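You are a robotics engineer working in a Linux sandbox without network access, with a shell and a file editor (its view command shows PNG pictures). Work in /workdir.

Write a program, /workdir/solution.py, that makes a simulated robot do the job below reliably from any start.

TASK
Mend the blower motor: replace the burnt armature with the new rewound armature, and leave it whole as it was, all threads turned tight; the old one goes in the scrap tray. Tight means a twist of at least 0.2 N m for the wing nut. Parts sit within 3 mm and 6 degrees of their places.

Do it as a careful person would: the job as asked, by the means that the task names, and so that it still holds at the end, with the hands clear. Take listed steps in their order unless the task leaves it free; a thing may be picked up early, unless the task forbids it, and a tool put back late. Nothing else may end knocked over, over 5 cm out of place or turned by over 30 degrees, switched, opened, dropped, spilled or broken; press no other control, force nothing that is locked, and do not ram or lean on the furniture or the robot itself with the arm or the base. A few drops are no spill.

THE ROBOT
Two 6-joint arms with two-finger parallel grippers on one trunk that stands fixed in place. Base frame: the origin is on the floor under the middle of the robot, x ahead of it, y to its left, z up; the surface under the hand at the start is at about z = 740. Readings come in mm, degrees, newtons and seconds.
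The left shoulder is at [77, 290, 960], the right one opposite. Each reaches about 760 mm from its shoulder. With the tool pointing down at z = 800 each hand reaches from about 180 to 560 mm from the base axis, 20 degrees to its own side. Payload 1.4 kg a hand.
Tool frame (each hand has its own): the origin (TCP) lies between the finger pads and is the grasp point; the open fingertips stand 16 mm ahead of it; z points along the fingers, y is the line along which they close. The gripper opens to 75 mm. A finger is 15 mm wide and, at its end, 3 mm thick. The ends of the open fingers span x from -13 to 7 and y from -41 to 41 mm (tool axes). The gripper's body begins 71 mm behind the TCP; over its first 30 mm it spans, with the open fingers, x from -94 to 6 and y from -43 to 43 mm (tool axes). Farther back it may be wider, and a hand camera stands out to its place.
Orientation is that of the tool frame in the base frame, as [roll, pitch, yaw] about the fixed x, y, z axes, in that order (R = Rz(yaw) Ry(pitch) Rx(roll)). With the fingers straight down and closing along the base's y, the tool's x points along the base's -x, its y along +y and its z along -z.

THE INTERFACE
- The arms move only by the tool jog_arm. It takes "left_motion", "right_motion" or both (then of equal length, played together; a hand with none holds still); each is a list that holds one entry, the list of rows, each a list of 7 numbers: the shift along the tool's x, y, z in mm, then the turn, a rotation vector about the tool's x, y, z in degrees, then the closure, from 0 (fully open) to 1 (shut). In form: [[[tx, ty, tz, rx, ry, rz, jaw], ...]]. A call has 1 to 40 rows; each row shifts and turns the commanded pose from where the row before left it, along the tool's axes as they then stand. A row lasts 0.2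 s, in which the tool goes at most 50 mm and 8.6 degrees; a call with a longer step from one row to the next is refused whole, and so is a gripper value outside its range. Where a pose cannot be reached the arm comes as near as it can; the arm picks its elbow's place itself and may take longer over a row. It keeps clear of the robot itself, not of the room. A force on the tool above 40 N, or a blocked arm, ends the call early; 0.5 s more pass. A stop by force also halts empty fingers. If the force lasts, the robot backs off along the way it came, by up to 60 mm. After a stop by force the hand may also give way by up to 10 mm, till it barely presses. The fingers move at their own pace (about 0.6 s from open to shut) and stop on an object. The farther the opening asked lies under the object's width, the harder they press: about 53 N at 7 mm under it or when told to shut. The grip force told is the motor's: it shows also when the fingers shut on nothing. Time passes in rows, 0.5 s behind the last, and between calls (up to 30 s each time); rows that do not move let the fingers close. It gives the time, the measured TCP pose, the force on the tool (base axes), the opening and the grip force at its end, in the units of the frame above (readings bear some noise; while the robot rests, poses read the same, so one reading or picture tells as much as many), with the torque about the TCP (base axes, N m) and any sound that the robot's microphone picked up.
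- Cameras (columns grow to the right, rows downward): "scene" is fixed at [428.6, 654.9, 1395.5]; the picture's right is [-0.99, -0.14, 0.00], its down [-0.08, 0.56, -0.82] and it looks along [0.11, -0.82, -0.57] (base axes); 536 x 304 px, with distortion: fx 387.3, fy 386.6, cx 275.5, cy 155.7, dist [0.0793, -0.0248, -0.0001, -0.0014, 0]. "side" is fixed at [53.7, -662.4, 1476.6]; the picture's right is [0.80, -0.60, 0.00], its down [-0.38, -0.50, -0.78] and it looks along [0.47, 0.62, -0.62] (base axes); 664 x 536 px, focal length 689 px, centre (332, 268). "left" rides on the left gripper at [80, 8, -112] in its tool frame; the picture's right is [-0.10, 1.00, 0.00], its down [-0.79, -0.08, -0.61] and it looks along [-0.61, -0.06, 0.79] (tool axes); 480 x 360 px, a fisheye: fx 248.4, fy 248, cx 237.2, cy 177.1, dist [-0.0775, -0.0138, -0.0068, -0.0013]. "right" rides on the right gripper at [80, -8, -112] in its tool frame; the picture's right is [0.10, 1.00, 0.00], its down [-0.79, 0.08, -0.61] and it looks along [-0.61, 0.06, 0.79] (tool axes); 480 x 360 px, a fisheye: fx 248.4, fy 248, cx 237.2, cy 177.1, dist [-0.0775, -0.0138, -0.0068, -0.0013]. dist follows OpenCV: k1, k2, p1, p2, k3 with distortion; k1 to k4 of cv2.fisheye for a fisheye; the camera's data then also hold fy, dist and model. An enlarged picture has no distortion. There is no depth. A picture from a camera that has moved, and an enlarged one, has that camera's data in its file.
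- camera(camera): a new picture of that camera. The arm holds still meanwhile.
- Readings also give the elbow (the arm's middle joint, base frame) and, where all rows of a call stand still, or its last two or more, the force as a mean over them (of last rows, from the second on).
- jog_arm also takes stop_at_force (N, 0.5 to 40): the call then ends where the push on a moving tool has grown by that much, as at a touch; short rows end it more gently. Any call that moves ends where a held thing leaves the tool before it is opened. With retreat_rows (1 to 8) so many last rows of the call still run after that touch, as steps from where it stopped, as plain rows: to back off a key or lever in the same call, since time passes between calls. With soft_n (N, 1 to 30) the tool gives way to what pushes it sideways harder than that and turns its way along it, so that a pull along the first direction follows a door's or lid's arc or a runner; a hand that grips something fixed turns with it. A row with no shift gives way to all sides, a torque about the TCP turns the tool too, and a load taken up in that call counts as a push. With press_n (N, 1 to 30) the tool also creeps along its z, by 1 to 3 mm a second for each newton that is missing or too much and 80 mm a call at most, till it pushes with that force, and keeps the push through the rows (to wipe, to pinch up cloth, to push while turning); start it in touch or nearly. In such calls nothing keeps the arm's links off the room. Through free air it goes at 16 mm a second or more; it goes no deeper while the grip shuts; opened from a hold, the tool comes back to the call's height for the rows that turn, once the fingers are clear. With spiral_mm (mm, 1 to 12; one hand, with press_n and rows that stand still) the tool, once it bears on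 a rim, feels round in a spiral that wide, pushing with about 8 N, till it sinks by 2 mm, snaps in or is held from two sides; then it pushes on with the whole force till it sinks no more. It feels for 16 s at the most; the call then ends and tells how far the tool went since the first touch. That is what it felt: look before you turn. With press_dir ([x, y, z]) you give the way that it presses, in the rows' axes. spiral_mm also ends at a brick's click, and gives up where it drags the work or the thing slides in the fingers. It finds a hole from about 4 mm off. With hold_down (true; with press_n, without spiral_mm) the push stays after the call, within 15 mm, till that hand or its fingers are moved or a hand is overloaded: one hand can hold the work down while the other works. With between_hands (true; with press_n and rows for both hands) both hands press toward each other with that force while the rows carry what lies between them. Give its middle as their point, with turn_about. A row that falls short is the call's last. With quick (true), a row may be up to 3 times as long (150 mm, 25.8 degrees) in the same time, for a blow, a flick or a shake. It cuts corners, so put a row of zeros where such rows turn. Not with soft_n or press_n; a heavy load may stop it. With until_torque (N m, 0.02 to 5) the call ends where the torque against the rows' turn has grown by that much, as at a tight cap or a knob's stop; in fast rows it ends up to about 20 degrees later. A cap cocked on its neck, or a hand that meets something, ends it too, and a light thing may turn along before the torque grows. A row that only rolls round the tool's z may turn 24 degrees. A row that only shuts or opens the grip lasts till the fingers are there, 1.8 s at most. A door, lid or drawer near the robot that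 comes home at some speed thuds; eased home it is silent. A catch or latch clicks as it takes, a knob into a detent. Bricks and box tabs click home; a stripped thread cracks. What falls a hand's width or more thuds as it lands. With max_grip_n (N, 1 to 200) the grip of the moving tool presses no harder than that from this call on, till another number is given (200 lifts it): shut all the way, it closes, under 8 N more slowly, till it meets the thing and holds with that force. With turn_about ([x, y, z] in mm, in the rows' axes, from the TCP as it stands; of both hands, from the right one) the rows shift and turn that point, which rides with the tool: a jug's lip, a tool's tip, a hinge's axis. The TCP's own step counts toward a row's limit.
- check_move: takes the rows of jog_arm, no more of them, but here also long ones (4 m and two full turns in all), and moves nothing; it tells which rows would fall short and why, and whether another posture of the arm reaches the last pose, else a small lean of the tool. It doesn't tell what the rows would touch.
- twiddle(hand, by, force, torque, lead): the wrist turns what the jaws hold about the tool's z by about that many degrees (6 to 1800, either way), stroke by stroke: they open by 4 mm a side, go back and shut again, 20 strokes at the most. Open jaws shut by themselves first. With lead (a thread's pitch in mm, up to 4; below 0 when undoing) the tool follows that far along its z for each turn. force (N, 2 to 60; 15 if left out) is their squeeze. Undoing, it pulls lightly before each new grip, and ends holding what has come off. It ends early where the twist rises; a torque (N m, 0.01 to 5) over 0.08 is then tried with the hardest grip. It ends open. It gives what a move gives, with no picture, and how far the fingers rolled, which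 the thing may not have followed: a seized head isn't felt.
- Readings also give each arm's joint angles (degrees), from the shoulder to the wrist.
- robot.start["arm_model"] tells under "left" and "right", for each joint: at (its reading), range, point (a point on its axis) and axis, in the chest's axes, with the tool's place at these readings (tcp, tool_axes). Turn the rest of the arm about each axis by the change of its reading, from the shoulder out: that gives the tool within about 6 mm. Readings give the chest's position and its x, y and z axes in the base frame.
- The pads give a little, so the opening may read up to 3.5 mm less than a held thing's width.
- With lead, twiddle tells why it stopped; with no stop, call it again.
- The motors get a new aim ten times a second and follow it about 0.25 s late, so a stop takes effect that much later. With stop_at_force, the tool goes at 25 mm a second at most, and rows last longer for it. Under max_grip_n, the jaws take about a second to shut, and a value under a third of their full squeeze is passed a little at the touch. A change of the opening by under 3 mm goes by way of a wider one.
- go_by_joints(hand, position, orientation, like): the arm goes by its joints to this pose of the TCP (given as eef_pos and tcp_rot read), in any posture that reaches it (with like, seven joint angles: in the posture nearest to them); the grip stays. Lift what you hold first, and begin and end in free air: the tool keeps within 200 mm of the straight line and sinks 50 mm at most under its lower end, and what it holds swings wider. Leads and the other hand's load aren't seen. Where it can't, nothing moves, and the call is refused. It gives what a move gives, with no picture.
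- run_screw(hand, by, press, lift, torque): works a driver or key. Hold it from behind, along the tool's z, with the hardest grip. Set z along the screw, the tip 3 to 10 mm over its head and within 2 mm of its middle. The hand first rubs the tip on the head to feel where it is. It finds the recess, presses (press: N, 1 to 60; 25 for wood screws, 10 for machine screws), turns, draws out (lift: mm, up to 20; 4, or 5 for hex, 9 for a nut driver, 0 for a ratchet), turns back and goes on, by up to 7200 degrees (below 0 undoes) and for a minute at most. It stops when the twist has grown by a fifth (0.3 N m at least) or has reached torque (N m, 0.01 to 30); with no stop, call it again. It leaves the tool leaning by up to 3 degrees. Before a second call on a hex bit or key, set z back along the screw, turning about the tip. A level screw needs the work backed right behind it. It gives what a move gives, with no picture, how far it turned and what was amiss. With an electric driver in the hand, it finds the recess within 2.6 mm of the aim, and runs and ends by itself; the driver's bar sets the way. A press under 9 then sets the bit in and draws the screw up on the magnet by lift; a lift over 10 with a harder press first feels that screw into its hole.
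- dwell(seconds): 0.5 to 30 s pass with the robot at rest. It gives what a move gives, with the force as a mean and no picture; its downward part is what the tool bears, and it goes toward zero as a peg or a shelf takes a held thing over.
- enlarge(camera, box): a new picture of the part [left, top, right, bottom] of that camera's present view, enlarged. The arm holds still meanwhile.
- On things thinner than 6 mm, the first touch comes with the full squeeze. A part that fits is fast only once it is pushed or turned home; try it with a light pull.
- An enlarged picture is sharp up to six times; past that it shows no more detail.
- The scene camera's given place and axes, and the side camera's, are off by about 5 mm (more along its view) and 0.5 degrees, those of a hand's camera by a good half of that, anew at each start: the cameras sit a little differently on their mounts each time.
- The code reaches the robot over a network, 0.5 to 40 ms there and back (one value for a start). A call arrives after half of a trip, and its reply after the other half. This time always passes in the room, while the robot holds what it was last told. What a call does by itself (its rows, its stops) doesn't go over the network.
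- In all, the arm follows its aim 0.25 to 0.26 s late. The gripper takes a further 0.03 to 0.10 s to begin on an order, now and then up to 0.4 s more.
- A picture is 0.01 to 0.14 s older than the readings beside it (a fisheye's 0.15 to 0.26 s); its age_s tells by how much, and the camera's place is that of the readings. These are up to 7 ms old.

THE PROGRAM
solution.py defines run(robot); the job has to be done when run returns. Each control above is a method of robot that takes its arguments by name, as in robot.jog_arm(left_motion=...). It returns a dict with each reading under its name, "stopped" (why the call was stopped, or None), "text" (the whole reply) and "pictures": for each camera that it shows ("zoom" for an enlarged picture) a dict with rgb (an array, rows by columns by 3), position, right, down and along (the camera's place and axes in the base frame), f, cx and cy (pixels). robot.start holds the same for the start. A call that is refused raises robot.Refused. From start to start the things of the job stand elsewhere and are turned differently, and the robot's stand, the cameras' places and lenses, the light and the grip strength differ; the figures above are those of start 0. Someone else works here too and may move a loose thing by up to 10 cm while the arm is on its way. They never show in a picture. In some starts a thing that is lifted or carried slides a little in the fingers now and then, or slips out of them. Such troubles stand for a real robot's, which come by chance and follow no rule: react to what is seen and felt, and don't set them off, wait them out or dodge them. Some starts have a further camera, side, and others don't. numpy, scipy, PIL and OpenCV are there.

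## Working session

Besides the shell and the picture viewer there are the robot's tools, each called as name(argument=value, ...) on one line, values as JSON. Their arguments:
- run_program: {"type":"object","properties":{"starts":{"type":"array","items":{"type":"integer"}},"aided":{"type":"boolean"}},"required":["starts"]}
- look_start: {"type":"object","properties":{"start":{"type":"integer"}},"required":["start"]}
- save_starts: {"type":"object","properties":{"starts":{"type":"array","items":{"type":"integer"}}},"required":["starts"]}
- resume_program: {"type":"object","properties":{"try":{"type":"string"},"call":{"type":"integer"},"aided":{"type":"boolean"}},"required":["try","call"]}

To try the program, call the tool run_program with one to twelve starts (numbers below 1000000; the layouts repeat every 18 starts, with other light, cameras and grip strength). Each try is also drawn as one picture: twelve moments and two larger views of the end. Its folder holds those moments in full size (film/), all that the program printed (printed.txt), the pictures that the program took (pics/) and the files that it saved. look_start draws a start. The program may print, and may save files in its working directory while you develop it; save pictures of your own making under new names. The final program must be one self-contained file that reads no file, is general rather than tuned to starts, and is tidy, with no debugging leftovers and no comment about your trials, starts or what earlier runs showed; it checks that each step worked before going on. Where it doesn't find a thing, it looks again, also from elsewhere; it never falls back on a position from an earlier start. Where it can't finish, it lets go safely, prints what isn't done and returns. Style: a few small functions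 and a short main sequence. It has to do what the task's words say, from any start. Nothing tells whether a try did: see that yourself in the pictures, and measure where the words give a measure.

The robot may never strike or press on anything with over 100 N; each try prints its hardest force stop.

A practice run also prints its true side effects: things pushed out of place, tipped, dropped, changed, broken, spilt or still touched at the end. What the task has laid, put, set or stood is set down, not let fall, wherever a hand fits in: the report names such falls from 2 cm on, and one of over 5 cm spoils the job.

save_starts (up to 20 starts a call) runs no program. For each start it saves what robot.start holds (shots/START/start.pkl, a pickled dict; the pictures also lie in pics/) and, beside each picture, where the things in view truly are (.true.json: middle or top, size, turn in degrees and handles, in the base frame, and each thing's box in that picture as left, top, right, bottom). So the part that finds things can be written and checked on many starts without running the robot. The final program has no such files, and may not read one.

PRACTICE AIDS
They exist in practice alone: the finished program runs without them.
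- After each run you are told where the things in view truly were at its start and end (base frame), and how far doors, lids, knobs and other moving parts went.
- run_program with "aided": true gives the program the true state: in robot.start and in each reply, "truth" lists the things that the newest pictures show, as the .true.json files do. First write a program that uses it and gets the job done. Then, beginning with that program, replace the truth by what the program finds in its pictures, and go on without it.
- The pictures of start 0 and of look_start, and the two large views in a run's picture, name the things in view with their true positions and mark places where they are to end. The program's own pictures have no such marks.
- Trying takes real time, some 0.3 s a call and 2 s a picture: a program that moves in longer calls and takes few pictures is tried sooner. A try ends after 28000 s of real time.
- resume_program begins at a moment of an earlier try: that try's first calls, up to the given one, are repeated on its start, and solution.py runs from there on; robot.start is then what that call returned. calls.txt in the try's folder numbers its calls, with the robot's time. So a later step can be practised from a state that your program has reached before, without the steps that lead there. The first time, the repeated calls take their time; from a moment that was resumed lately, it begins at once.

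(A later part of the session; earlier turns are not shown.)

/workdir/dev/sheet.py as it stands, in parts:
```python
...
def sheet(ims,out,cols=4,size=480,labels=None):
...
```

```bash
cd /workdir; ls runs/054_start108 | grep spot | tr '\n' ' '; grep -n -E "hunches|turns|found|TROUBLE|trouble" runs/054_start108/log.txt | cut -c1-220 | head -120
```

```text
v002_spot.jpg v004_spot.jpg v006_spot.jpg v008_spot.jpg v010_spot.jpg v028_spot.jpg v036_spot.jpg v044_spot.jpg v052_spot.jpg v060_spot.jpg v068_spot.jpg v076_spot.jpg v084_spot.jpg v099_spot.jpg v100_spot.jpg v108_spot.jpg v116_spot.jpg v125_spot.jpg v133_spot.jpg v141_spot.jpg v160_spot.jpg v168_spot.jpg v176_spot.jpg v184_spot.jpg v192_spot.jpg v200_spot.jpg v208_spot.jpg v216_spot.jpg v234_spot.jpg v242_spot.jpg v243_spot.jpg v246_spot.jpg v247_spot.jpg v260_spot.jpg v268_spot.jpg v276_spot.jpg v284_spot.jpg v292_spot.jpg v300_spot.jpg v308_spot.jpg v316_spot.jpg v324_spot.jpg v367_spot.jpg v375_spot.jpg v383_spot.jpg v391_spot.jpg v399_spot.jpg v407_spot.jpg v415_spot.jpg v423_spot.jpg v431_spot.jpg v439_spot.jpg v447_spot.jpg v455_spot.jpg v464_spot.jpg v472_spot.jpg v480_spot.jpg v489_spot.jpg v497_spot.jpg v505_spot.jpg v513_spot.jpg v521_spot.jpg v529_spot.jpg v537_spot.jpg v545_spot.jpg v553_spot.jpg v561_spot.jpg v569_spot.jpg v577_spot.jpg 4:hunches motor [[476, 88]] [0.16]
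5:  turns [(0, 0.82), (1, 0.8), (12, 0.8), (13, 0.78), (23, 0.78)] in view True True
8:found motor [504.16  77.66 793.75] [ 0. -0.  1.] 1.0
9:hunches scrap tray [[536, -352]] [0.31]
10:  turns [(0, 0.0), (1, 0.0), (2, 0.0), (3, 0.0), (4, 0.0)] in view False True
11:hunches rest [[500, -136]] [0.25]
12:  turns [(10, 0.79), (11, 0.78), (2, 0.78), (0, 0.78), (1, 0.77)] in view True True
15:found rest [ 507.16 -142.78  749.06] [ 0. -0.  1.] -179.0
16:hunches new armature [[628, 124]] [0.25]
17:  turns [(0, 0.84), (29, 0.52), (10, 0.52), (28, 0.51), (27, 0.48)] in view True True
20:found new armature [647.61 123.75 795.08] [-0. -0.  1.] 3.0
26:hunches scrap tray [[540, -356]] [0.32]
27:  turns [(0, 0.78), (11, 0.77), (1, 0.77), (2, 0.5), (10, 0.48)] in view True True
30:found scrap tray [ 531.95 -349.15  754.83] [-0. -0.  1.] 2.0
66:TROUBLE 192 the wing nut slipped out
67:DUMP trouble192.pkl 192
77:hunches wing nut [[364, 72]] [0.18]
78:  turns [(4, 0.45), (2, 0.45), (1, 0.41), (3, 0.38), (0, 0.36)] in view True True
90:hunches wing nut [[364, 76]] [0.19]
91:  turns [(4, 0.56), (2, 0.51), (1, 0.43), (3, 0.38), (9, 0.38)] in view True True
101:hunches wing nut [[360, 72]] [0.16]
102:  turns [(44, 0.42), (4, 0.42), (53, 0.4), (5, 0.39), (20, 0.38)] in view True True
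115:hunches wing nut [[364, 80]] [0.2]
116:  turns [(0, 0.0), (1, 0.0), (2, 0.0), (3, 0.0), (4, 0.0)] in view False True
127:hunches wing nut [[364, 76]] [0.2]
128:  turns [(4, 0.46), (3, 0.42), (8, 0.41), (2, 0.38), (0, 0.38)] in view True True
139:hunches wing nut [[364, 80]] [0.2]
140:  turns [(1, 0.51), (2, 0.51), (44, 0.5), (4, 0.46), (3, 0.44)] in view True True
150:hunches wing nut [[360, 76]] [0.15]
151:  turns [(0, 0.0), (1, 0.0), (2, 0.0), (3, 0.0), (4, 0.0)] in view False True
164:hunches wing nut [[364, 76]] [0.1]
165:  turns [(0, 0.36), (3, 0.36), (19, 0.3), (7, 0.23), (2, 0.0)] in view False True
166:TROUBLE 273 cannot find the wing nut
167:DUMP trouble273.pkl 273
187:TROUBLE 292 the wing nut is not where it was
188:DUMP trouble292.pkl 292
199:hunches wing nut [[364, 76], [620, 120]] [0.17 0.07]
200:  turns [(2, 0.45), (4, 0.44), (1, 0.4), (5, 0.35), (0, 0.34)] in view True True
201:  turns [(18, 0.5), (48, 0.49), (15, 0.32), (12, 0.14), (4, 0.0)] in view True False
213:hunches wing nut [[364, 80]] [0.19]
214:  turns [(3, 0.57), (2, 0.54), (1, 0.44), (37, 0.43), (4, 0.38)] in view True True
224:hunches wing nut [[364, 76], [488, -68]] [0.17 0.05]
225:  turns [(2, 0.68), (3, 0.46), (5, 0.42), (20, 0.38), (44, 0.37)] in view True True
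228:found wing nut [363.53  70.56 748.76] [-0.  0.  1.] 89.0
241:hunches wing nut [[364, 76]] [0.17]
242:  turns [(2, 0.49), (1, 0.39), (9, 0.36), (0, 0.35), (4, 0.35)] in view True True
254:hunches wing nut [[364, 80]] [0.18]
255:  turns [(3, 0.56), (2, 0.54), (37, 0.45), (1, 0.42), (13, 0.41)] in view True True
265:hunches wing nut [[364, 76]] [0.18]
266:  turns [(2, 0.64), (51, 0.46), (5, 0.45), (3, 0.42), (47, 0.41)] in view True True
269:found wing nut [363.7   70.25 748.75] [-0.  0.  1.] 89.0
312:hunches wing nut [[364, 76]] [0.17]
313:  turns [(4, 0.45), (2, 0.38), (1, 0.36), (8, 0.35), (0, 0.34)] in view True True
326:hunches wing nut [[364, 76]] [0.17]
327:  turns [(3, 0.52), (4, 0.52), (2, 0.49), (1, 0.45), (44, 0.42)] in view True True
338:hunches wing nut [[364, 76]] [0.17]
339:  turns [(2, 0.62), (3, 0.58), (5, 0.4), (47, 0.38), (32, 0.37)] in view True True
352:hunches wing nut [[364, 80]] [0.21]
353:  turns [(0, 0.0), (1, 0.0), (2, 0.0), (3, 0.0), (4, 0.0)] in view False True
365:hunches wing nut [[364, 76]] [0.19]
366:  turns [(5, 0.43), (4, 0.42), (8, 0.39), (0, 0.38), (1, 0.33)] in view True True
378:hunches wing nut [[364, 80]] [0.21]
379:  turns [(1, 0.47), (8, 0.44), (45, 0.44), (37, 0.43), (9, 0.42)] in view True True
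390:hunches wing nut [[364, 76]] [0.14]
391:  turns [(0, 0.0), (1, 0.0), (2, 0.0), (3, 0.0), (4, 0.0)] in view False True
404:hunches wing nut [[364, 72]] [0.13]
405:  turns [(2, 0.64), (1, 0.54), (4, 0.51), (3, 0.51), (53, 0.47)] in view True True
408:found wing nut [365.43  84.93 748.75] [ 0. -0.  1.] 74.0
417:TROUBLE 598 the wing nut is not where it was
418:DUMP trouble598.pkl 598
480:TROUBLE 673 the right arm cannot follow a path
481:DUMP trouble673.pkl 673
490:hunches burnt armature [[532, -340]] [0.23]
491:  turns [(31, 0.78), (30, 0.77), (43, 0.74), (42, 0.72), (19, 0.59)] in view True False
494:found burnt armature [ 549.98 -341.44  768.17] [ 0.31  0.95 -0.01] 162.0
541:TROUBLE 749 the brush bridge is not where it was
542:DUMP trouble749.pkl 749
548:hunches brush bridge [[272, 40], [332, 28]] [0.05 0.08]
549:  turns [(9, 0.17), (11, 0.17), (10, 0.17), (25, 0.16), (51, 0.15)] in view True True
550:  turns [(25, 0.15), (10, 0.05), (2, 0.0), (0, 0.0), (4, 0.0)] in view False True
558:hunches brush bridge [[264, 56], [328, 40]] [0.11 0.11]
559:  turns [(5, 0.96), (6, 0.96), (4, 0.95), (3, 0.52), (23, 0.49)] in view False True
560:  turns [(4, 0.97), (5, 0.97), (6, 0.96), (7, 0.95), (54, 0.54)] in view True True
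563:found brush bridge [291.94  40.23 755.82] [0. 0. 1.] 75.0
601:TROUBLE 827 the wing nut is not where it was
602:DUMP trouble827.pkl 827
613:hunches wing nut [[364, 76]] [0.18]
614:  turns [(4, 0.43), (2, 0.41), (1, 0.37), (3, 0.35), (0, 0.34)] in view True True
627:hunches wing nut [[364, 76]] [0.19]
628:  turns [(3, 0.55), (2, 0.55), (1, 0.45), (37, 0.43), (4, 0.4)] in view True True
639:hunches wing nut [[360, 76]] [0.18]
640:  turns [(2, 0.6), (3, 0.52), (4, 0.49), (5, 0.46), (15, 0.41)] in view True True
652:hunches wing nut [[364, 80]] [0.2]
653:  turns [(0, 0.0), (1, 0.0), (2, 0.0), (3, 0.0), (4, 0.0)] in view False True
665:hunches wing nut [[364, 72]] [0.19]
666:  turns [(4, 0.45), (3, 0.43), (8, 0.39), (0, 0.38), (14, 0.38)] in view True True
678:hunches wing nut [[364, 80]] [0.21]
679:  turns [(2, 0.53), (1, 0.47), (37, 0.43), (9, 0.42), (15, 0.42)] in view True True
689:hunches wing nut [[360, 72]] [0.14]
690:  turns [(31, 0.05), (0, 0.0), (2, 0.0), (1, 0.0), (4, 0.0)] in view True True
702:hunches wing nut [[364, 68]] [0.1]
703:  turns [(0, 0.0), (1, 0.0), (2, 0.0), (3, 0.0), (4, 0.0)] in view False True
704:TROUBLE 906 cannot find the wing nut
705:DUMP trouble906.pkl 906
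717:hunches wing nut [[364, 76]] [0.18]
718:  turns [(2, 0.53), (1, 0.46), (3, 0.39), (37, 0.38), (27, 0.37)] in view True True
734:TROUBLE 927 the wing nut is not where it was
735:DUMP trouble927.pkl 927
750:TROUBLE 938 the wing nut is not where it was
751:DUMP trouble938.pkl 938
767:TROUBLE 950 the wing nut is not where it was
768:DUMP trouble950.pkl 950
783:TROUBLE 961 the wing nut is not where it was
784:DUMP trouble961.pkl 961
799:TROUBLE 972 the wing nut is not where it was
800:DUMP trouble972.pkl 972
811:hunches wing nut [[364, 76]] [0.18]
812:  turns [(4, 0.44), (1, 0.4), (3, 0.39), (2, 0.39), (5, 0.34)] in view True True
825:hunches wing nut [[364, 76]] [0.18]
826:  turns [(2, 0.51), (1, 0.45), (37, 0.44), (3, 0.43), (38, 0.4)] in view True True
```

```bash
cd /workdir; export PYTHONPATH=$PYTHONPATH:dev; cat dev/sheet.py; python3 -c "
from sheet import sheet
sheet(['runs/054_start108/v%03d_spot.jpg'%i for i in (28,36,44,60,68,108,116,141)],'my/a.png',4,(400,400))"
```

```text
import cv2,numpy as np,sys,glob
def sheet(ims,out,cols=4,size=480,labels=None):
    cells=[]
    for i,im in enumerate(ims):
        lab=labels[i] if labels else None
        if isinstance(im,str):
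            lab=lab or im.split('/')[-1][:-4]; im=cv2.imread(im)
        k=size/max(im.shape[:2]); im=cv2.resize(im,None,fx=k,fy=k,interpolation=cv2.INTER_AREA if k<1 else cv2.INTER_CUBIC)
        c=np.zeros((size,size,3),np.uint8); c[:im.shape[0],:im.shape[1]]=im[:size,:size]
        if lab: cv2.putText(c,str(lab),(3,14),0,.5,(0,255,255),1)
        cells.append(c)
    while len(cells)%cols: cells.append(np.zeros((size,size,3),np.uint8))
    cv2.imwrite(out,np.vstack([np.hstack(cells[i:i+cols]) for i in range(0,len(cells),cols)]))
if __name__=='__main__':
    d=sys.argv[1]; cols=int(sys.argv[2]); size=int(sys.argv[3])
    fs=[f for n in sys.argv[4:] for f in sorted(glob.glob(f'{d}/pics/{int(n):03d}_*.png'))]
    sheet(fs,'my/a.png',cols,size)Traceback (most recent call last):
  File "<string>", line 3, in <module>
    sheet(['runs/054_start108/v%03d_spot.jpg'%i for i in (28,36,44,60,68,108,116,141)],'my/a.png',4,(400,400))
    ~~~~~^^^^^^^^^^^^^^^^^^^^^^^^^^^^^^^^^^^^^^^^^^^^^^^^^^^^^^^^^^^^^^^^^^^^^^^^^^^^^^^^^^^^^^^^^^^^^^^^^^^^^
  File "/workdir/dev/sheet.py", line 8, in sheet
    k=size/max(im.shape[:2]); im=cv2.resize(im,None,fx=k,fy=k,interpolation=cv2.INTER_AREA if k<1 else cv2.INTER_CUBIC)
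      ~~~~^~~~~~~~~~~~~~~~~~
TypeError: unsupported operand type(s) for /: 'tuple' and 'int'
```

View /workdir/my/a.png

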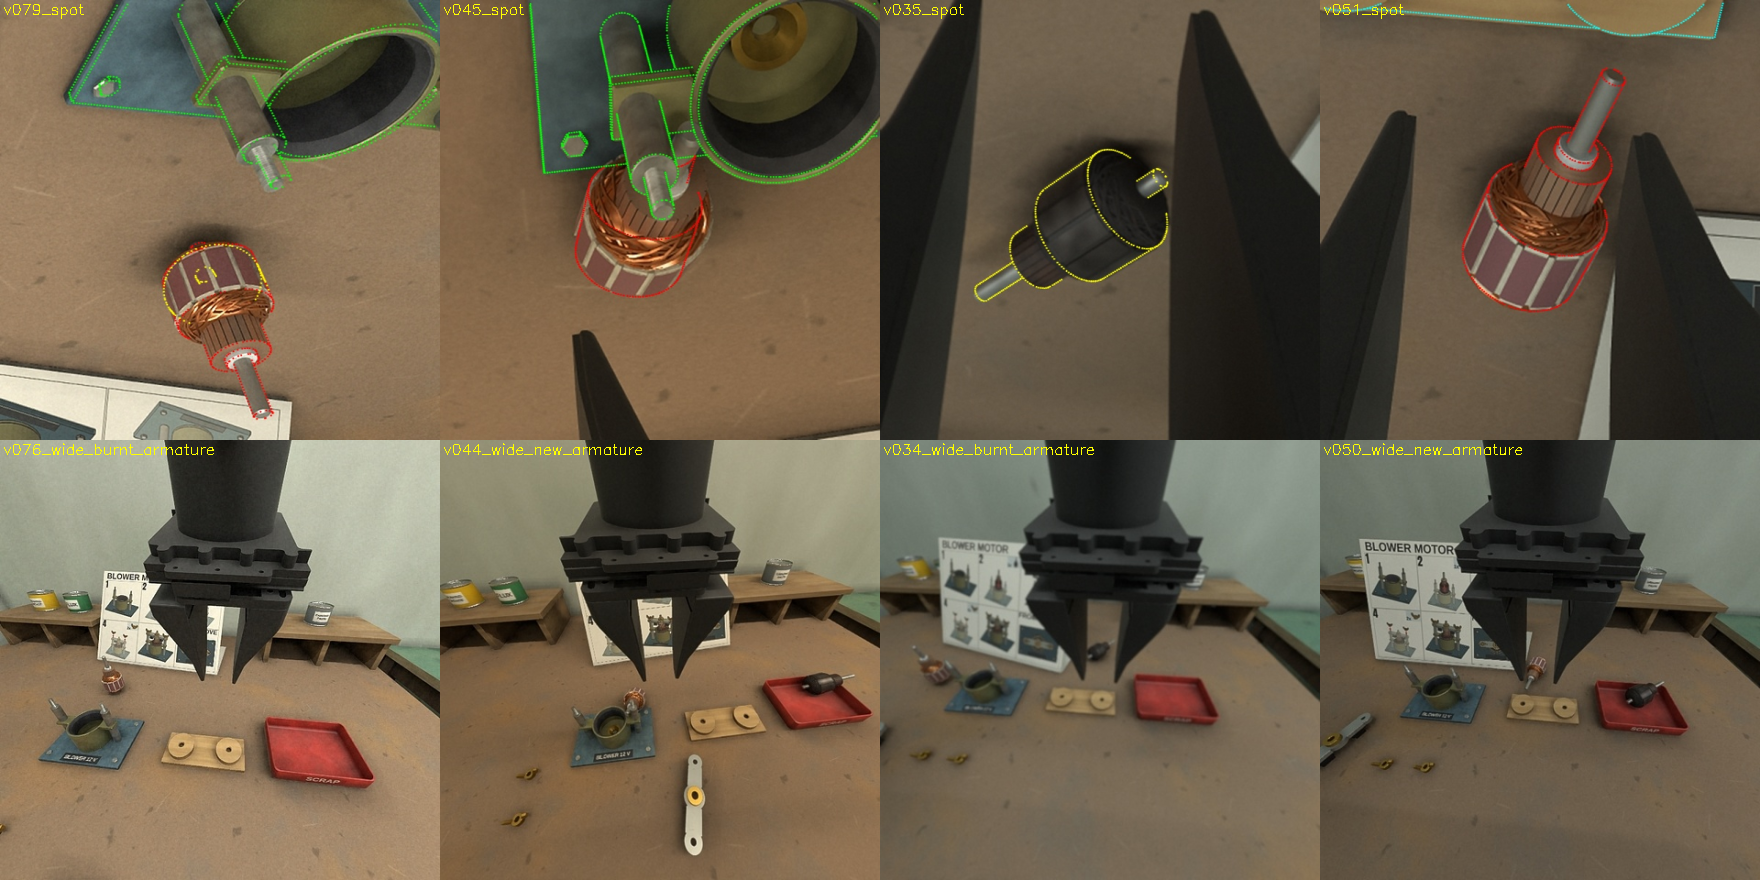

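```bash
cd /workdir; export PYTHONPATH=$PYTHONPATH:dev; python3 -c "
from sheet import sheet
sheet(['runs/054_start108/v%03d_spot.jpg'%i for i in (28,36,44,60,68,108,116,141)],'my/a.png',4,400)"
```

```text
(no output)
```

View /workdir/my/a.png

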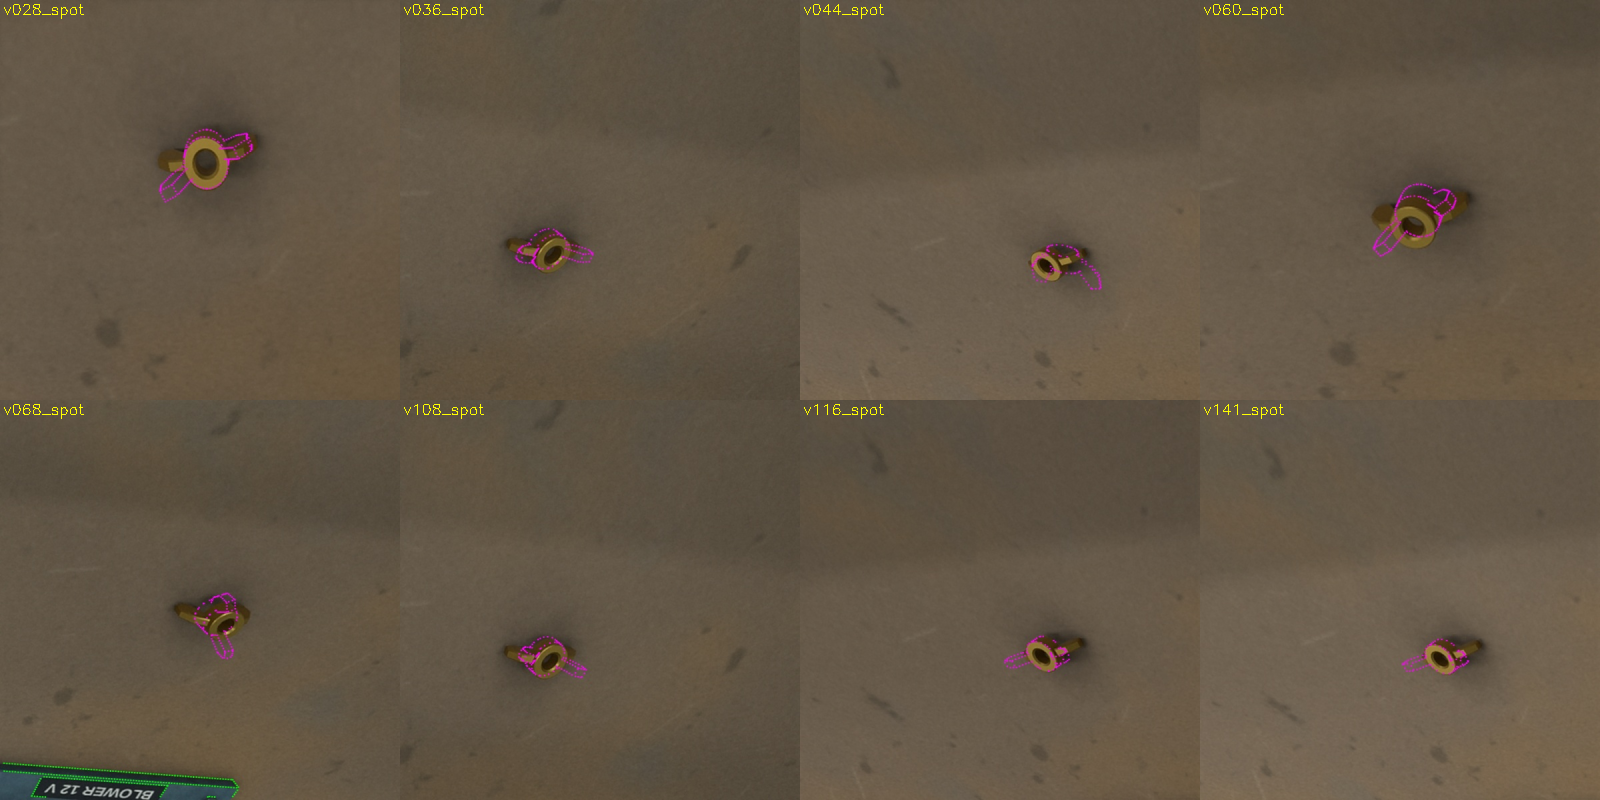

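```bash
cd /workdir; cat src/g_handle.py
```

```text
# ---------------------------------------------------------------- picking up and putting down

def grips(point, pad, yaws, leans):
    """Tool poses, in a thing's frame, that bring the tool's point pad to the thing's point."""
    yaws, leans = (a.ravel() for a in np.meshgrid(yaws, leans))
    return pointing(point, yaws, leans) @ frame(np.negative(pad))


def deep_grips(point, yaws, leans, ledge=0):
    """Grips that bring the lowest corner of the fingertips down to the point, or as near as a ledge round it lets."""
    short = lambda lean: up(ledge * np.tan(np.radians(max(0, lean - 90, -lean - 48))))
    pad = lambda lean: (np.clip(lean / 3, -6, 6.5), 0, 16 - np.clip(lean - 45, 0, 45) / 10)
    return np.vstack([short(lean) @ grips(point, pad(lean), yaws, [lean]) for lean in leans])


def lying(headings, tilts):
    """Turns that tilt an armature's top towards these headings, with any roll."""
    return np.vstack([spin(yaw) @ frame(turn=(0, tilt, 0)) @ AROUND[::3] for yaw in headings for tilt in tilts])


def rolled(headings, rolls):
    """Turns that roll the bridge over towards these headings, either end first."""
    return np.vstack([spin(yaw) @ frame(turn=(0, roll, 0)) @ HALF_TURNS for yaw in headings for roll in rolls])


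TIP_PAD, TIP_Z, HUB_PAD, HUB_Z = (0, 0, 5), 13.5, (2.5, 0, 13), 7.5
BACK = frame((0, 0, -45))
# A way to hold a part: the grips, the opening on the part and the opening before it.
Hold = namedtuple("Hold", "grips width opening")
BY_SHAFT = Hold(grips((0, 0, 97), (0, 0, 9), [0], range(10, 91, 10)), 7.5, 36)
BY_SHAFT_BACKWARDS = BY_SHAFT._replace(grips=grips((0, 0, 100), (0, 0, 9), [0], range(-60, -9, 10)))
BY_CORE = Hold(grips((0, 0, 34), (0, 0, 6), [0], np.r_[-135:-44:15, 45:136:15]), 44, 62)
BY_PLATE = Hold(grips((0, 0, 4), (0, 0, 5), [90, 270], range(-20, 41, 5)), 29.5, 48)
BY_BOSS = Hold(deep_grips((0, 0, 8.5), [0, 180], range(-45, 91, 5)), 21, 36)
BY_BRUSH = Hold(np.vstack(HALF_TURNS[:, None] @ frame(turn=(0, 180, 0))
                          @ deep_grips((0, 25.5, 2), [0, 180], range(-75, 111, 5), ledge=14)), 16.5, 32)
BY_FACES = Hold(np.vstack(HALF_TURNS[:, None] @ frame((0, 0, 7.75), (0, 90, 0))
                          @ grips((0, 0, 4), (0, 0, 12), [90, 270], range(-5, 46, 5))), 15, 32)
BY_WINGS = Hold(grips((0, 0, TIP_Z), TIP_PAD, [90], range(-30, 66, 5)), 30.5, 48)
# Turns that leave a part the same; its holds; its weight in N where that tells; and the ways to set it aside.
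# The first way is the upright one; from the next it rights itself; the last ones lay it ready for a better grip.
Handling = namedtuple("Handling", "alike holds weight aside")
HANDLING = {
    ARMATURE: Handling(AROUND, [BY_SHAFT, BY_CORE, BY_SHAFT_BACKWARDS], 4, [AROUND, lying(range(0, 360, 45), (75, 90))]),
    BRIDGE: Handling(AROUND[:1], [BY_PLATE, BY_BOSS, BY_BRUSH, BY_FACES], 0,
                     [AROUND, rolled(range(0, 360, 15), [10]),
                      *(rolled((60, 120, 240, 300), [roll]) for roll in BRIDGE_TOPPLED)]),
    NUT: Handling(HALF_TURNS, [BY_WINGS], 0, [AROUND, tilted(25, -25), tilted(35, -35), tilted(NUT_TOPPLED)[6:8]])}


def holds_of(thing):
    """The holds of a part. A toppled nut lies so flat that the fingertips have to go down to what it lies on."""
    if thing.shape is not NUT or thing.pose[2, 2] > .5:
        return HANDLING[thing.shape].holds
    under = *(thing.pose @ up(TIP_Z))[:2, 3], thing.corners[:, 2].min() + .8
    tools = deep_grips(under, heading(thing.pose) + np.array([90, 270]), range(-35, 51, 5))
    return [BY_WINGS._replace(grips=inv(thing.pose) @ tools)]


def rise(bench, thing, pose):
    """How far a thing has to rise from a pose to be clear of all else."""
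    heights = np.arange(20, 121, 5)
    room = bench.clearance(apply(up(heights) @ pose, thing.shape.surface), thing)
    return heights[np.argmax(room >= min(15, room.max()))]


def merits(bench, arm, thing, poses, grips):
    """For each pose and grip: how easily the arm brings the thing there, or takes it from there."""
    tools = poses[:, None] @ grips
    ease = arm.solve(np.array([tools, tools @ BACK, up(rise(bench, thing, poses[0])) @ tools]))[1].min(0)
    return np.where(ease > 4, ease.clip(max=15) - 12 * tools[..., 2, 2] - 4 * tools[..., 0, 0], -np.inf)


def handiest(bench, arm, thing, poses, grip, opening, merit):
    """The best of the poses at which the hand has room, with its merit."""
    way_in = frame(np.outer(np.linspace(0, 1, 4), BACK[:3, 3]))
    for i in np.argsort(-merit)[:np.isfinite(merit).sum()]:
        if bench.room(arm, poses[i] @ grip @ way_in, opening, but=[thing]).min() > 3:
            return poses[i], merit[i]
    return None, -np.inf


def handiest_target(bench, arm, targets):
    """The best of the targets for the load as it is held; or None."""
    thing, grip = arm.load, inv(arm.load.place)
    merit = merits(bench, arm, thing, targets, grip[None])[:, 0] - .02 * norm(gap(thing.pose, targets)[:, 3:], axis=1)
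    return handiest(bench, arm, thing, targets, grip, thing.hold.opening, merit)[0]


def plan(bench, thing, targets, arms, hold):
    """An arm and one of the hold's grips that can take the thing to one of the targets; or None."""
    starts, options, best = thing.pose @ HANDLING[thing.shape].alike, [], (-np.inf, None)
    for arm in arms:
        taking, giving = (merits(bench, arm, thing, poses, hold.grips) for poses in (starts, targets))
        options += [(min(take.max(), give.max()), arm, grip, take, give)
                    for grip, take, give in zip(hold.grips, taking.T, giving.T)]
    for hope, arm, grip, take, give in sorted(options, key=lambda option: -option[0]):
        if hope > best[0]:
            start, merit = handiest(bench, arm, thing, starts, grip, hold.opening, take)
            if merit > best[0]:
                merit = min(merit, handiest(bench, arm, thing, targets, grip, hold.opening, give)[1])
                best = max(best, (merit, (arm, inv(thing.pose) @ start @ grip)), key=lambda way: way[0])
    note("plan", thing.name, best[1] and (best[1][0].side, round(best[0], 1), "lean", round(np.degrees(np.arccos(-.9999 * best[1][1][2, 2]))), hold.width))
    return best[1]


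def see(bench, arm, thing):
    """Look at a thing that stands on the table or sits in another."""
    picture = bench.look(arm, thing, thing.base or thing, margin=15)
    if not bench.sight(arm, thing.base or thing, picture):
        lose(bench, thing.base or thing)
    if thing.base and bench.refine(arm, thing, picture, spread(.7, .7, 1.5, 1.5, 1.5, 10)) < thing.shape.sure_fit:
        lose(bench, thing)


def see_load(bench, arm, picture=None):
    """Find how the load sits in the fingers, where it may have slid or swung. Tells whether it was seen."""
    thing, place = arm.load, arm.load.place
    picture = picture or bench.look(arm, thing, margin=20)
    for swing, doubt in ((0, 1), (0, 9), (30, 9), (-30, 9), (60, 9), (-60, 9)):
        thing.place = frame(turn=(0, swing, 0)) @ place
        if bench.refine(arm, thing, picture, doubt * spread(3, .5, 3, 1, 3, 2, axes=arm.pose), arm.pose[:3, 3]):
            return True
    thing.place = place
    return False


def lift(bench, arm):
    thing = arm.load
    top = up(rise(bench, thing, thing.pose)) @ arm.pose
    arm.follow(arm.line(top, 6), free=False)
    state(arm, "lifted", top)
    arm.settle(top, 4, 3)
    see_load(bench, arm)


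def pick(bench, thing, hold, arm, grip):
    how, turned = HANDLING[thing.shape], thing.pose @ grip
    engage(bench, arm)
    tool = lambda: min(thing.pose @ how.alike @ grip, key=lambda T: norm(gap(T, turned)[3:]))
    arm.grip(hold.opening)
    bench.travel(arm, tool() @ BACK)
    see(bench, arm, thing)
    arm.follow(arm.line(tool() @ up(-10), 10))
    see(bench, arm, thing)
    near_table = max(0, TABLE + 22 - tool()[2, 3])
    arm.follow(arm.line(up(near_table) @ tool(), 4))
    arm.settle(up(near_table) @ tool(), 1.2)
    if near_table:
        arm.follow(arm.line(tool(), 2), free=False)
    state(arm, "at grip", tool())
    arm.grip(0)
    state(arm, "shut", tool())
    if abs(arm.opening - hold.width) > 3:
        raise Trouble(f"missed the {thing.name}")
    thing.put(thing.pose, arm)
    arm.load, arm.weight, thing.hold = thing, how.weight, hold
    lift(bench, arm)


def lower(bench, arm, base, places, hover=0, slack=5, beside=False):
    """Bring the load down to the handiest of the places (in the base's frame), to within slack; tell which that is.

    Where it has to enter something, it is aimed closely at the height hover. Beside its base, it may go unseen."""
    engage(bench, arm)
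    thing = arm.load
    target = handiest_target(bench, arm, base.pose @ places)
    if target is None:
        raise Trouble(f"no way to put the {thing.name} down")
    place = inv(base.pose) @ target
    note("lower", thing.name, "tool z", (target @ inv(thing.place))[:3, 2], "y", (target @ inv(thing.place))[:3, 1], "axis", target[:3, 2])
    tool = lambda height: up(height) @ base.pose @ place @ inv(thing.place)

    def aim():
        picture = bench.look(arm, thing, base)
        if not bench.sight(arm, base, picture) and not beside:
            lose(bench, base)
        if not see_load(bench, arm, picture) and not beside:
            raise Trouble(f"cannot see how the {thing.name} sits in the hand")
        note("  aim", gap(tool(0), arm.pose))

    bench.travel(arm, tool(rise(bench, thing, target)))
    aim()
    for _ in range(5 if hover else 1):
        if hover:
            arm.follow(arm.line(tool(hover), 5))
            arm.settle(tool(hover), 1.5)
            aim()
            arm.settle(tool(hover), .9)
            state(arm, "hover", tool(0))
        arm.follow(arm.line(tool(-6), 4), free=False, relax=False)
        state(arm, "down", tool(0))
        if gap(tool(0), arm.pose)[2] < slack:
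            return place
    raise Trouble(f"the {thing.name} does not go home")


def let_go(arm):
    """Leave the load to what it rests on, and draw the hand back."""
    thing, arm.load, arm.weight = arm.load, None, 0
    arm.send([arm.holding(arm.q)] * 3, thing.hold.opening)
    state(arm, "opened")
    arm.follow(arm.line(arm.pose @ BACK, 10))


def bare_spot(bench, thing):
    """A frame on a bare piece of the table near the motor; for an armature, between the arms."""
    middle = bench.motor.pose[:2, 3]
    spots = np.insert(np.mgrid[330:411:20, -290:251:10].reshape(2, -1).T + (0, middle[1]), 2, TABLE, axis=1)
    apart = np.min([norm(spots[:, None, :2] - other.corners[:, :2], axis=2).min(1) - 5 * other.berth
                    for other in bench.others(thing)], 0) - np.ptp(thing.shape.corners, axis=0).max() / 2
    room = np.minimum(apart, 10 + bench.room(bench.arms[0], up(36) @ pointing(spots, 0, 5), 48, but=[thing]))
    wish = (370, 0) if thing.shape is ARMATURE else middle + (-110, 40)
    return frame(spots[np.argmin(norm(spots[:, :2] - wish, axis=1) + 20 * (30 - room).clip(0))])


def get(bench, thing, targets, arms=None, holds=None):
    """Pick a thing up if a hand can bring it to one of the targets; tell whether it is now held so."""
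    arms = arms or bench.arms
    for hold in holds or holds_of(thing):
        way = thing.base not in bench.arms and plan(bench, thing, targets, arms, hold)
        if way and way[0] is not bench.working:
            engage(bench, way[0])
            way = plan(bench, thing, targets, arms, hold)
        if way:
            pick(bench, thing, hold, *way)
    return thing.base in arms and handiest_target(bench, thing.base, targets) is not None


def set_aside(bench, wanted):
    """Put a thing, or else a nut that crowds it, on a bare piece of the table; and see where it comes to rest."""
    crowd = [nut for nut in bench.nuts if not (nut.base or wanted.base) and 0 < norm(nut.middle - wanted.middle) < 80]
    for thing, turns in [(thing, turns) for thing in [wanted] + crowd for turns in HANDLING[thing.shape].aside]:
        places = inv(bench.motor.pose) @ bare_spot(bench, thing) @ resting(thing.shape, turns)
        if get(bench, thing, bench.motor.pose @ places):
            break
    else:
        raise Trouble(f"no way to set the {wanted.name} aside")
    arm = thing.base
    place = lower(bench, arm, bench.motor, places, slack=25, beside=True)
    bench.stand(thing, bench.motor.pose @ place, spread(2, 2, .3, .1, .1, 4))
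    let_go(arm)
    if place[2, 2] < .999 or not bench.sight(arm, thing, bench.look(arm, thing, margin=15)):
        thing.vanish()
        take_stock(bench)


def take(bench, thing, targets, arms=None, holds=None):
    """Get a thing into a hand that can bring it to one of the targets, if need be by way of a better place."""
    for _ in range(5):
        if get(bench, thing, targets, arms, holds):
            return thing.base
        set_aside(bench, thing)
    raise Trouble(f"no way to move the {thing.name}")
```

```bash
cd /workdir; cat src/h_nuts.py; cat src/a_frames.py
```

```text
# ---------------------------------------------------------------- the wing nuts

PITCH, FREE_Z = 1.0, 104.9
TIGHT = .48  # N m as the wrist reads it, its own friction included


class Wrench:
    """Turns a nut on its stud stroke by stroke, gripping its wing tips or, a quarter turn on, its hub."""

    def __init__(self, bench, nut):
        self.bench, self.nut, self.tips = bench, nut, True
        self.stud = frame((0, SIDES[bench.nuts.index(nut)] * STUD_Y, 0))
        yaws, options = np.arange(-240, 241, 5.), []
        for arm in bench.arms:
            for self.lean in range(5, 41, 5):
                tools = self.tool(yaws, np.array([[NUT_Z], [STUD_TOP + 25]]), True)
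                ease = arm.solve(tools)[1].min(0)
                ease[ease > 0] *= bench.room(arm, tools[0, ease > 0], 45, but=[nut]) > 0
                for sweep in (90, 180):
                    least = minimum_filter1d(ease, sweep // 5 + 3, mode="constant")
                    if least.max() > 4:
                        merit = min(least.max(), 12) + sweep / 5 - self.lean / 2
                        options.append((merit, arm, self.lean, sweep, yaws[least.argmax()]))
        if not options:
            raise Trouble("no arm can turn the wing nut")
        _, self.arm, self.lean, self.sweep, self.middle = max(options, key=lambda option: option[0])
        engage(bench, self.arm)
        note("wrench", self.arm.side, self.lean, self.sweep, self.middle, round(_ - self.sweep / 5 + self.lean / 2))

    def tool(self, yaw, height, tips):
        point = np.multiply.outer(np.maximum(height, NUT_Z + 3) + TIP_Z if tips else height + HUB_Z, (0, 0, 1))
        pad = TIP_PAD if tips else HUB_PAD
        return self.bench.motor.pose @ self.stud @ pointing(point, yaw, self.lean) @ frame(np.negative(pad))

    @property
    def height(self):
        return self.nut.place[2, 3]

    @property
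    def yaw(self):
        return self.middle + (heading(inv(self.bench.motor.pose) @ self.arm.pose) - self.middle) % 360 - 180

    def swing(self, end, gripping, step=15, **options):
        """Roll the hand round the stud: along the thread when gripping, else in an arch that clears the bridge."""
        start = self.yaw
        share = np.linspace(0, 1, int(abs(end - start) / (step + .5)) + 2)[1:]
        rise = share * (end - start) * PITCH / 360 if gripping else np.minimum(4, 12 * (1 - share))
        tools = up(rise) @ self.tool(start + share * (end - start), self.height, self.tips)
        self.arm.follow(self.arm.trace(tools), free=not gripping, quick=step > 8, **options)

    def next_grip(self, way):
        """The yaw of the grip that allows the longest stroke this way round, and whether it is on the tips."""
        end = self.middle + way * self.sweep / 2
        across = heading(self.nut.place) + 90
        yaw = end - way * (self.sweep + 4 - (way * (across - end) + 4) % self.sweep)
        return yaw, abs((yaw - across + 90) % 180 - 90) < 45

    def come(self, way):
        """Bring the open hand over the nut and down round it."""
        yaw = self.next_grip(way)[0]
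        self.arm.grip(45)
        self.bench.travel(self.arm, self.tool(yaw, self.height, True) @ BACK)
        see(self.bench, self.arm, self.nut)
        self.arm.follow(self.arm.line(up(8) @ self.tool(yaw, self.height, True), 10))
        see(self.bench, self.arm, self.nut)

    def grasp(self, way, look):
        arm = self.arm
        yaw, self.tips = self.next_grip(way)
        self.swing(yaw, False)
        if look:
            see(self.bench, arm, self.nut)
        for higher in (0, 1.5, .5):
            tool = up(higher) @ self.tool(yaw, self.height, self.tips)
            arm.settle(tool, 2 if self.tips else 1.3)
            arm.grip(0)
            if abs(arm.opening - (30.5 if self.tips else 12.3)) < 1.5:
                return
            state(arm, f"bad grasp {yaw:.0f} {self.tips} z {self.height:.2f}", tool)
            arm.grip(45)
            see(self.bench, arm, self.nut)
        raise Trouble("missed the wing nut")

    def turn(self, by, **options):
        """Turn the gripped nut; tells how far it went."""
        before, width = self.yaw, self.arm.opening
        self.swing(before + by, True, **options)
        if abs(self.arm.opening - width) > 2.5:
            self.arm.grip(45)
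            lose(self.bench, self.nut)
        went = self.yaw - before
        height = max(self.height + PITCH * went / 360, NUT_Z)
        self.nut.place = self.stud @ up(height) @ spin(heading(self.nut.place) + went)
        return went

    def stroke(self, way, **options):
        return self.turn(self.middle + way * self.sweep / 2 - self.yaw, **options)

    def comes_off(self):
        """Pull lightly, and tell whether the nut came along."""
        arm, before = self.arm, self.arm.pose
        arm.follow(arm.line(up(13) @ before, 4), free=False, relax=False)
        state(arm, "pull", before)
        if (arm.pose - before)[2, 3] > 5:
            self.nut.place, self.nut.base, self.nut.hold, arm.load = inv(before) @ self.nut.pose, arm, BY_WINGS, self.nut
            return True
        arm.send([arm.holding(arm.q)])
        return False


def unscrew(bench, nut):
    """Ends with the nut lifted in a hand."""
    wrench = Wrench(bench, nut)
    wrench.come(1)
    for count in range(60):
        wrench.grasp(1, look=count % 4 == 1)
        wrench.stroke(1)
        if wrench.tips and wrench.height > FREE_Z - .45 and wrench.comes_off():
            see_load(bench, wrench.arm)
            return
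        wrench.arm.grip(45)
    raise Trouble("a wing nut does not come off")


def start_nut(wrench):
    """Take a nut from the table, set it on its stud and give it a first turn."""
    bench, arm, nut = wrench.bench, wrench.arm, wrench.nut
    grip = grips((0, 0, TIP_Z), TIP_PAD, [90], [wrench.lean])
    yaws = wrench.middle + wrench.sweep / 2 - np.arange(0, wrench.sweep - 59, 15)
    on_stud = inv(bench.motor.pose) @ wrench.tool(yaws, FREE_Z, True) @ inv(grip)
    places = np.vstack(on_stud @ HALF_TURNS[:, None])
    take(bench, nut, bench.motor.pose @ places, [arm], [BY_WINGS._replace(grips=grip)])
    place = lower(bench, arm, bench.motor, places, hover=6, slack=1.2)
    nut.place, nut.base, arm.load = place, bench.motor, None
    wrench.stroke(-1)
    arm.grip(45)


def tighten(wrench):
    """Run a nut down its stud until the wrist feels the twist."""
    arm, end = wrench.arm, wrench.middle - wrench.sweep / 2
    for count in range(60):
        wrench.grasp(-1, look=count % 4 == 0)
        if wrench.height > NUT_Z + .65 + wrench.sweep / 360:
            wrench.stroke(-1)
        twists = [0]
        while wrench.yaw > end + 3 and min(twists[-2:]) < TIGHT:
            wrench.turn(-min(np.clip((TIGHT - twists[-1]) * 45, 6, 20), wrench.yaw - end + 3), step=5, relax=False)
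            twists.append(arm.twist)
        note("twists", np.array(twists), round(wrench.height, 2))
        arm.grip(45)
        if min(twists[-2:]) >= TIGHT:
            arm.follow(arm.line(arm.pose @ BACK, 10))
            see(wrench.bench, arm, wrench.nut)
            if wrench.height > NUT_Z + 1:
                raise Trouble("a wing nut jams before it is down")
            return
    raise Trouble("a wing nut does not get tight")
"""Mend the blower motor: wing nuts and bridge off, armatures swapped, bridge on, wing nuts tight.

Every part is a solid whose edges are fitted to the pictures of the hands' cameras. The same fits correct the arms'
readings, so each grip and each insertion is aimed by sight. A step that fails is begun again after a fresh look.
"""
from collections import namedtuple
from functools import cache, cached_property

import cv2
import numpy as np
from scipy.ndimage import gaussian_filter, maximum_filter, minimum_filter1d
from scipy.spatial import ConvexHull
from scipy.spatial.transform import Rotation

inv, norm = np.linalg.inv, np.linalg.norm
TABLE = 740.0


class Trouble(Exception):
    """A step did not work."""


# ---------------------------------------------------------------- poses (mm, degrees; all take stacks)

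def frame(shift=(0, 0, 0), turn=(0, 0, 0)):
    """The pose with this position and rotation vector."""
    shift, turn = np.broadcast_arrays(np.array(shift, float), np.array(turn, float))
    T = np.zeros(shift.shape[:-1] + (4, 4))
    rotation = Rotation.from_rotvec(np.radians(turn).reshape(-1, 3))
    T[..., :3, :3] = rotation.as_matrix().reshape(shift.shape + (3,))
    T[..., :3, 3], T[..., 3, 3] = shift, 1
    return T


def from_axes(axes):
    return frame(turn=Rotation.from_matrix(np.transpose(axes)).as_rotvec(degrees=True))


def spin(angle):
    return frame(turn=np.multiply.outer(angle, (0, 0, 1)))


def up(height):
    return frame(np.multiply.outer(height, (0, 0, 1)))


def apply(T, points):
    return points @ T[..., :3, :3].swapaxes(-1, -2) + T[..., None, :3, 3]


def gap(A, B):
    """The shift and turn, in base axes, that lead from pose A to pose B."""
    shift = B[..., :3, 3] - A[..., :3, 3]
    R = (B[..., :3, :3] @ A[..., :3, :3].swapaxes(-1, -2)).reshape(-1, 3, 3)
    return np.concatenate([shift, np.degrees(Rotation.from_matrix(R).as_rotvec()).reshape(shift.shape)], -1)


def moved(T, step):
    """Pose T after a shift and a turn about its own origin, both in base axes."""
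    out = frame(turn=step[..., 3:]) @ T
    out[..., :3, 3] = T[..., :3, 3] + step[..., :3]
    return out


def heading(T):
    return np.degrees(np.arctan2(T[..., 1, 0], T[..., 0, 0]))


def pointing(point, yaw, lean):
    """A tool pose with the fingers down, their tips swung towards the direction yaw by lean."""
    return frame(point) @ spin(yaw) @ frame(turn=np.multiply.outer(180 - np.asarray(lean), (0, 1, 0)))
```

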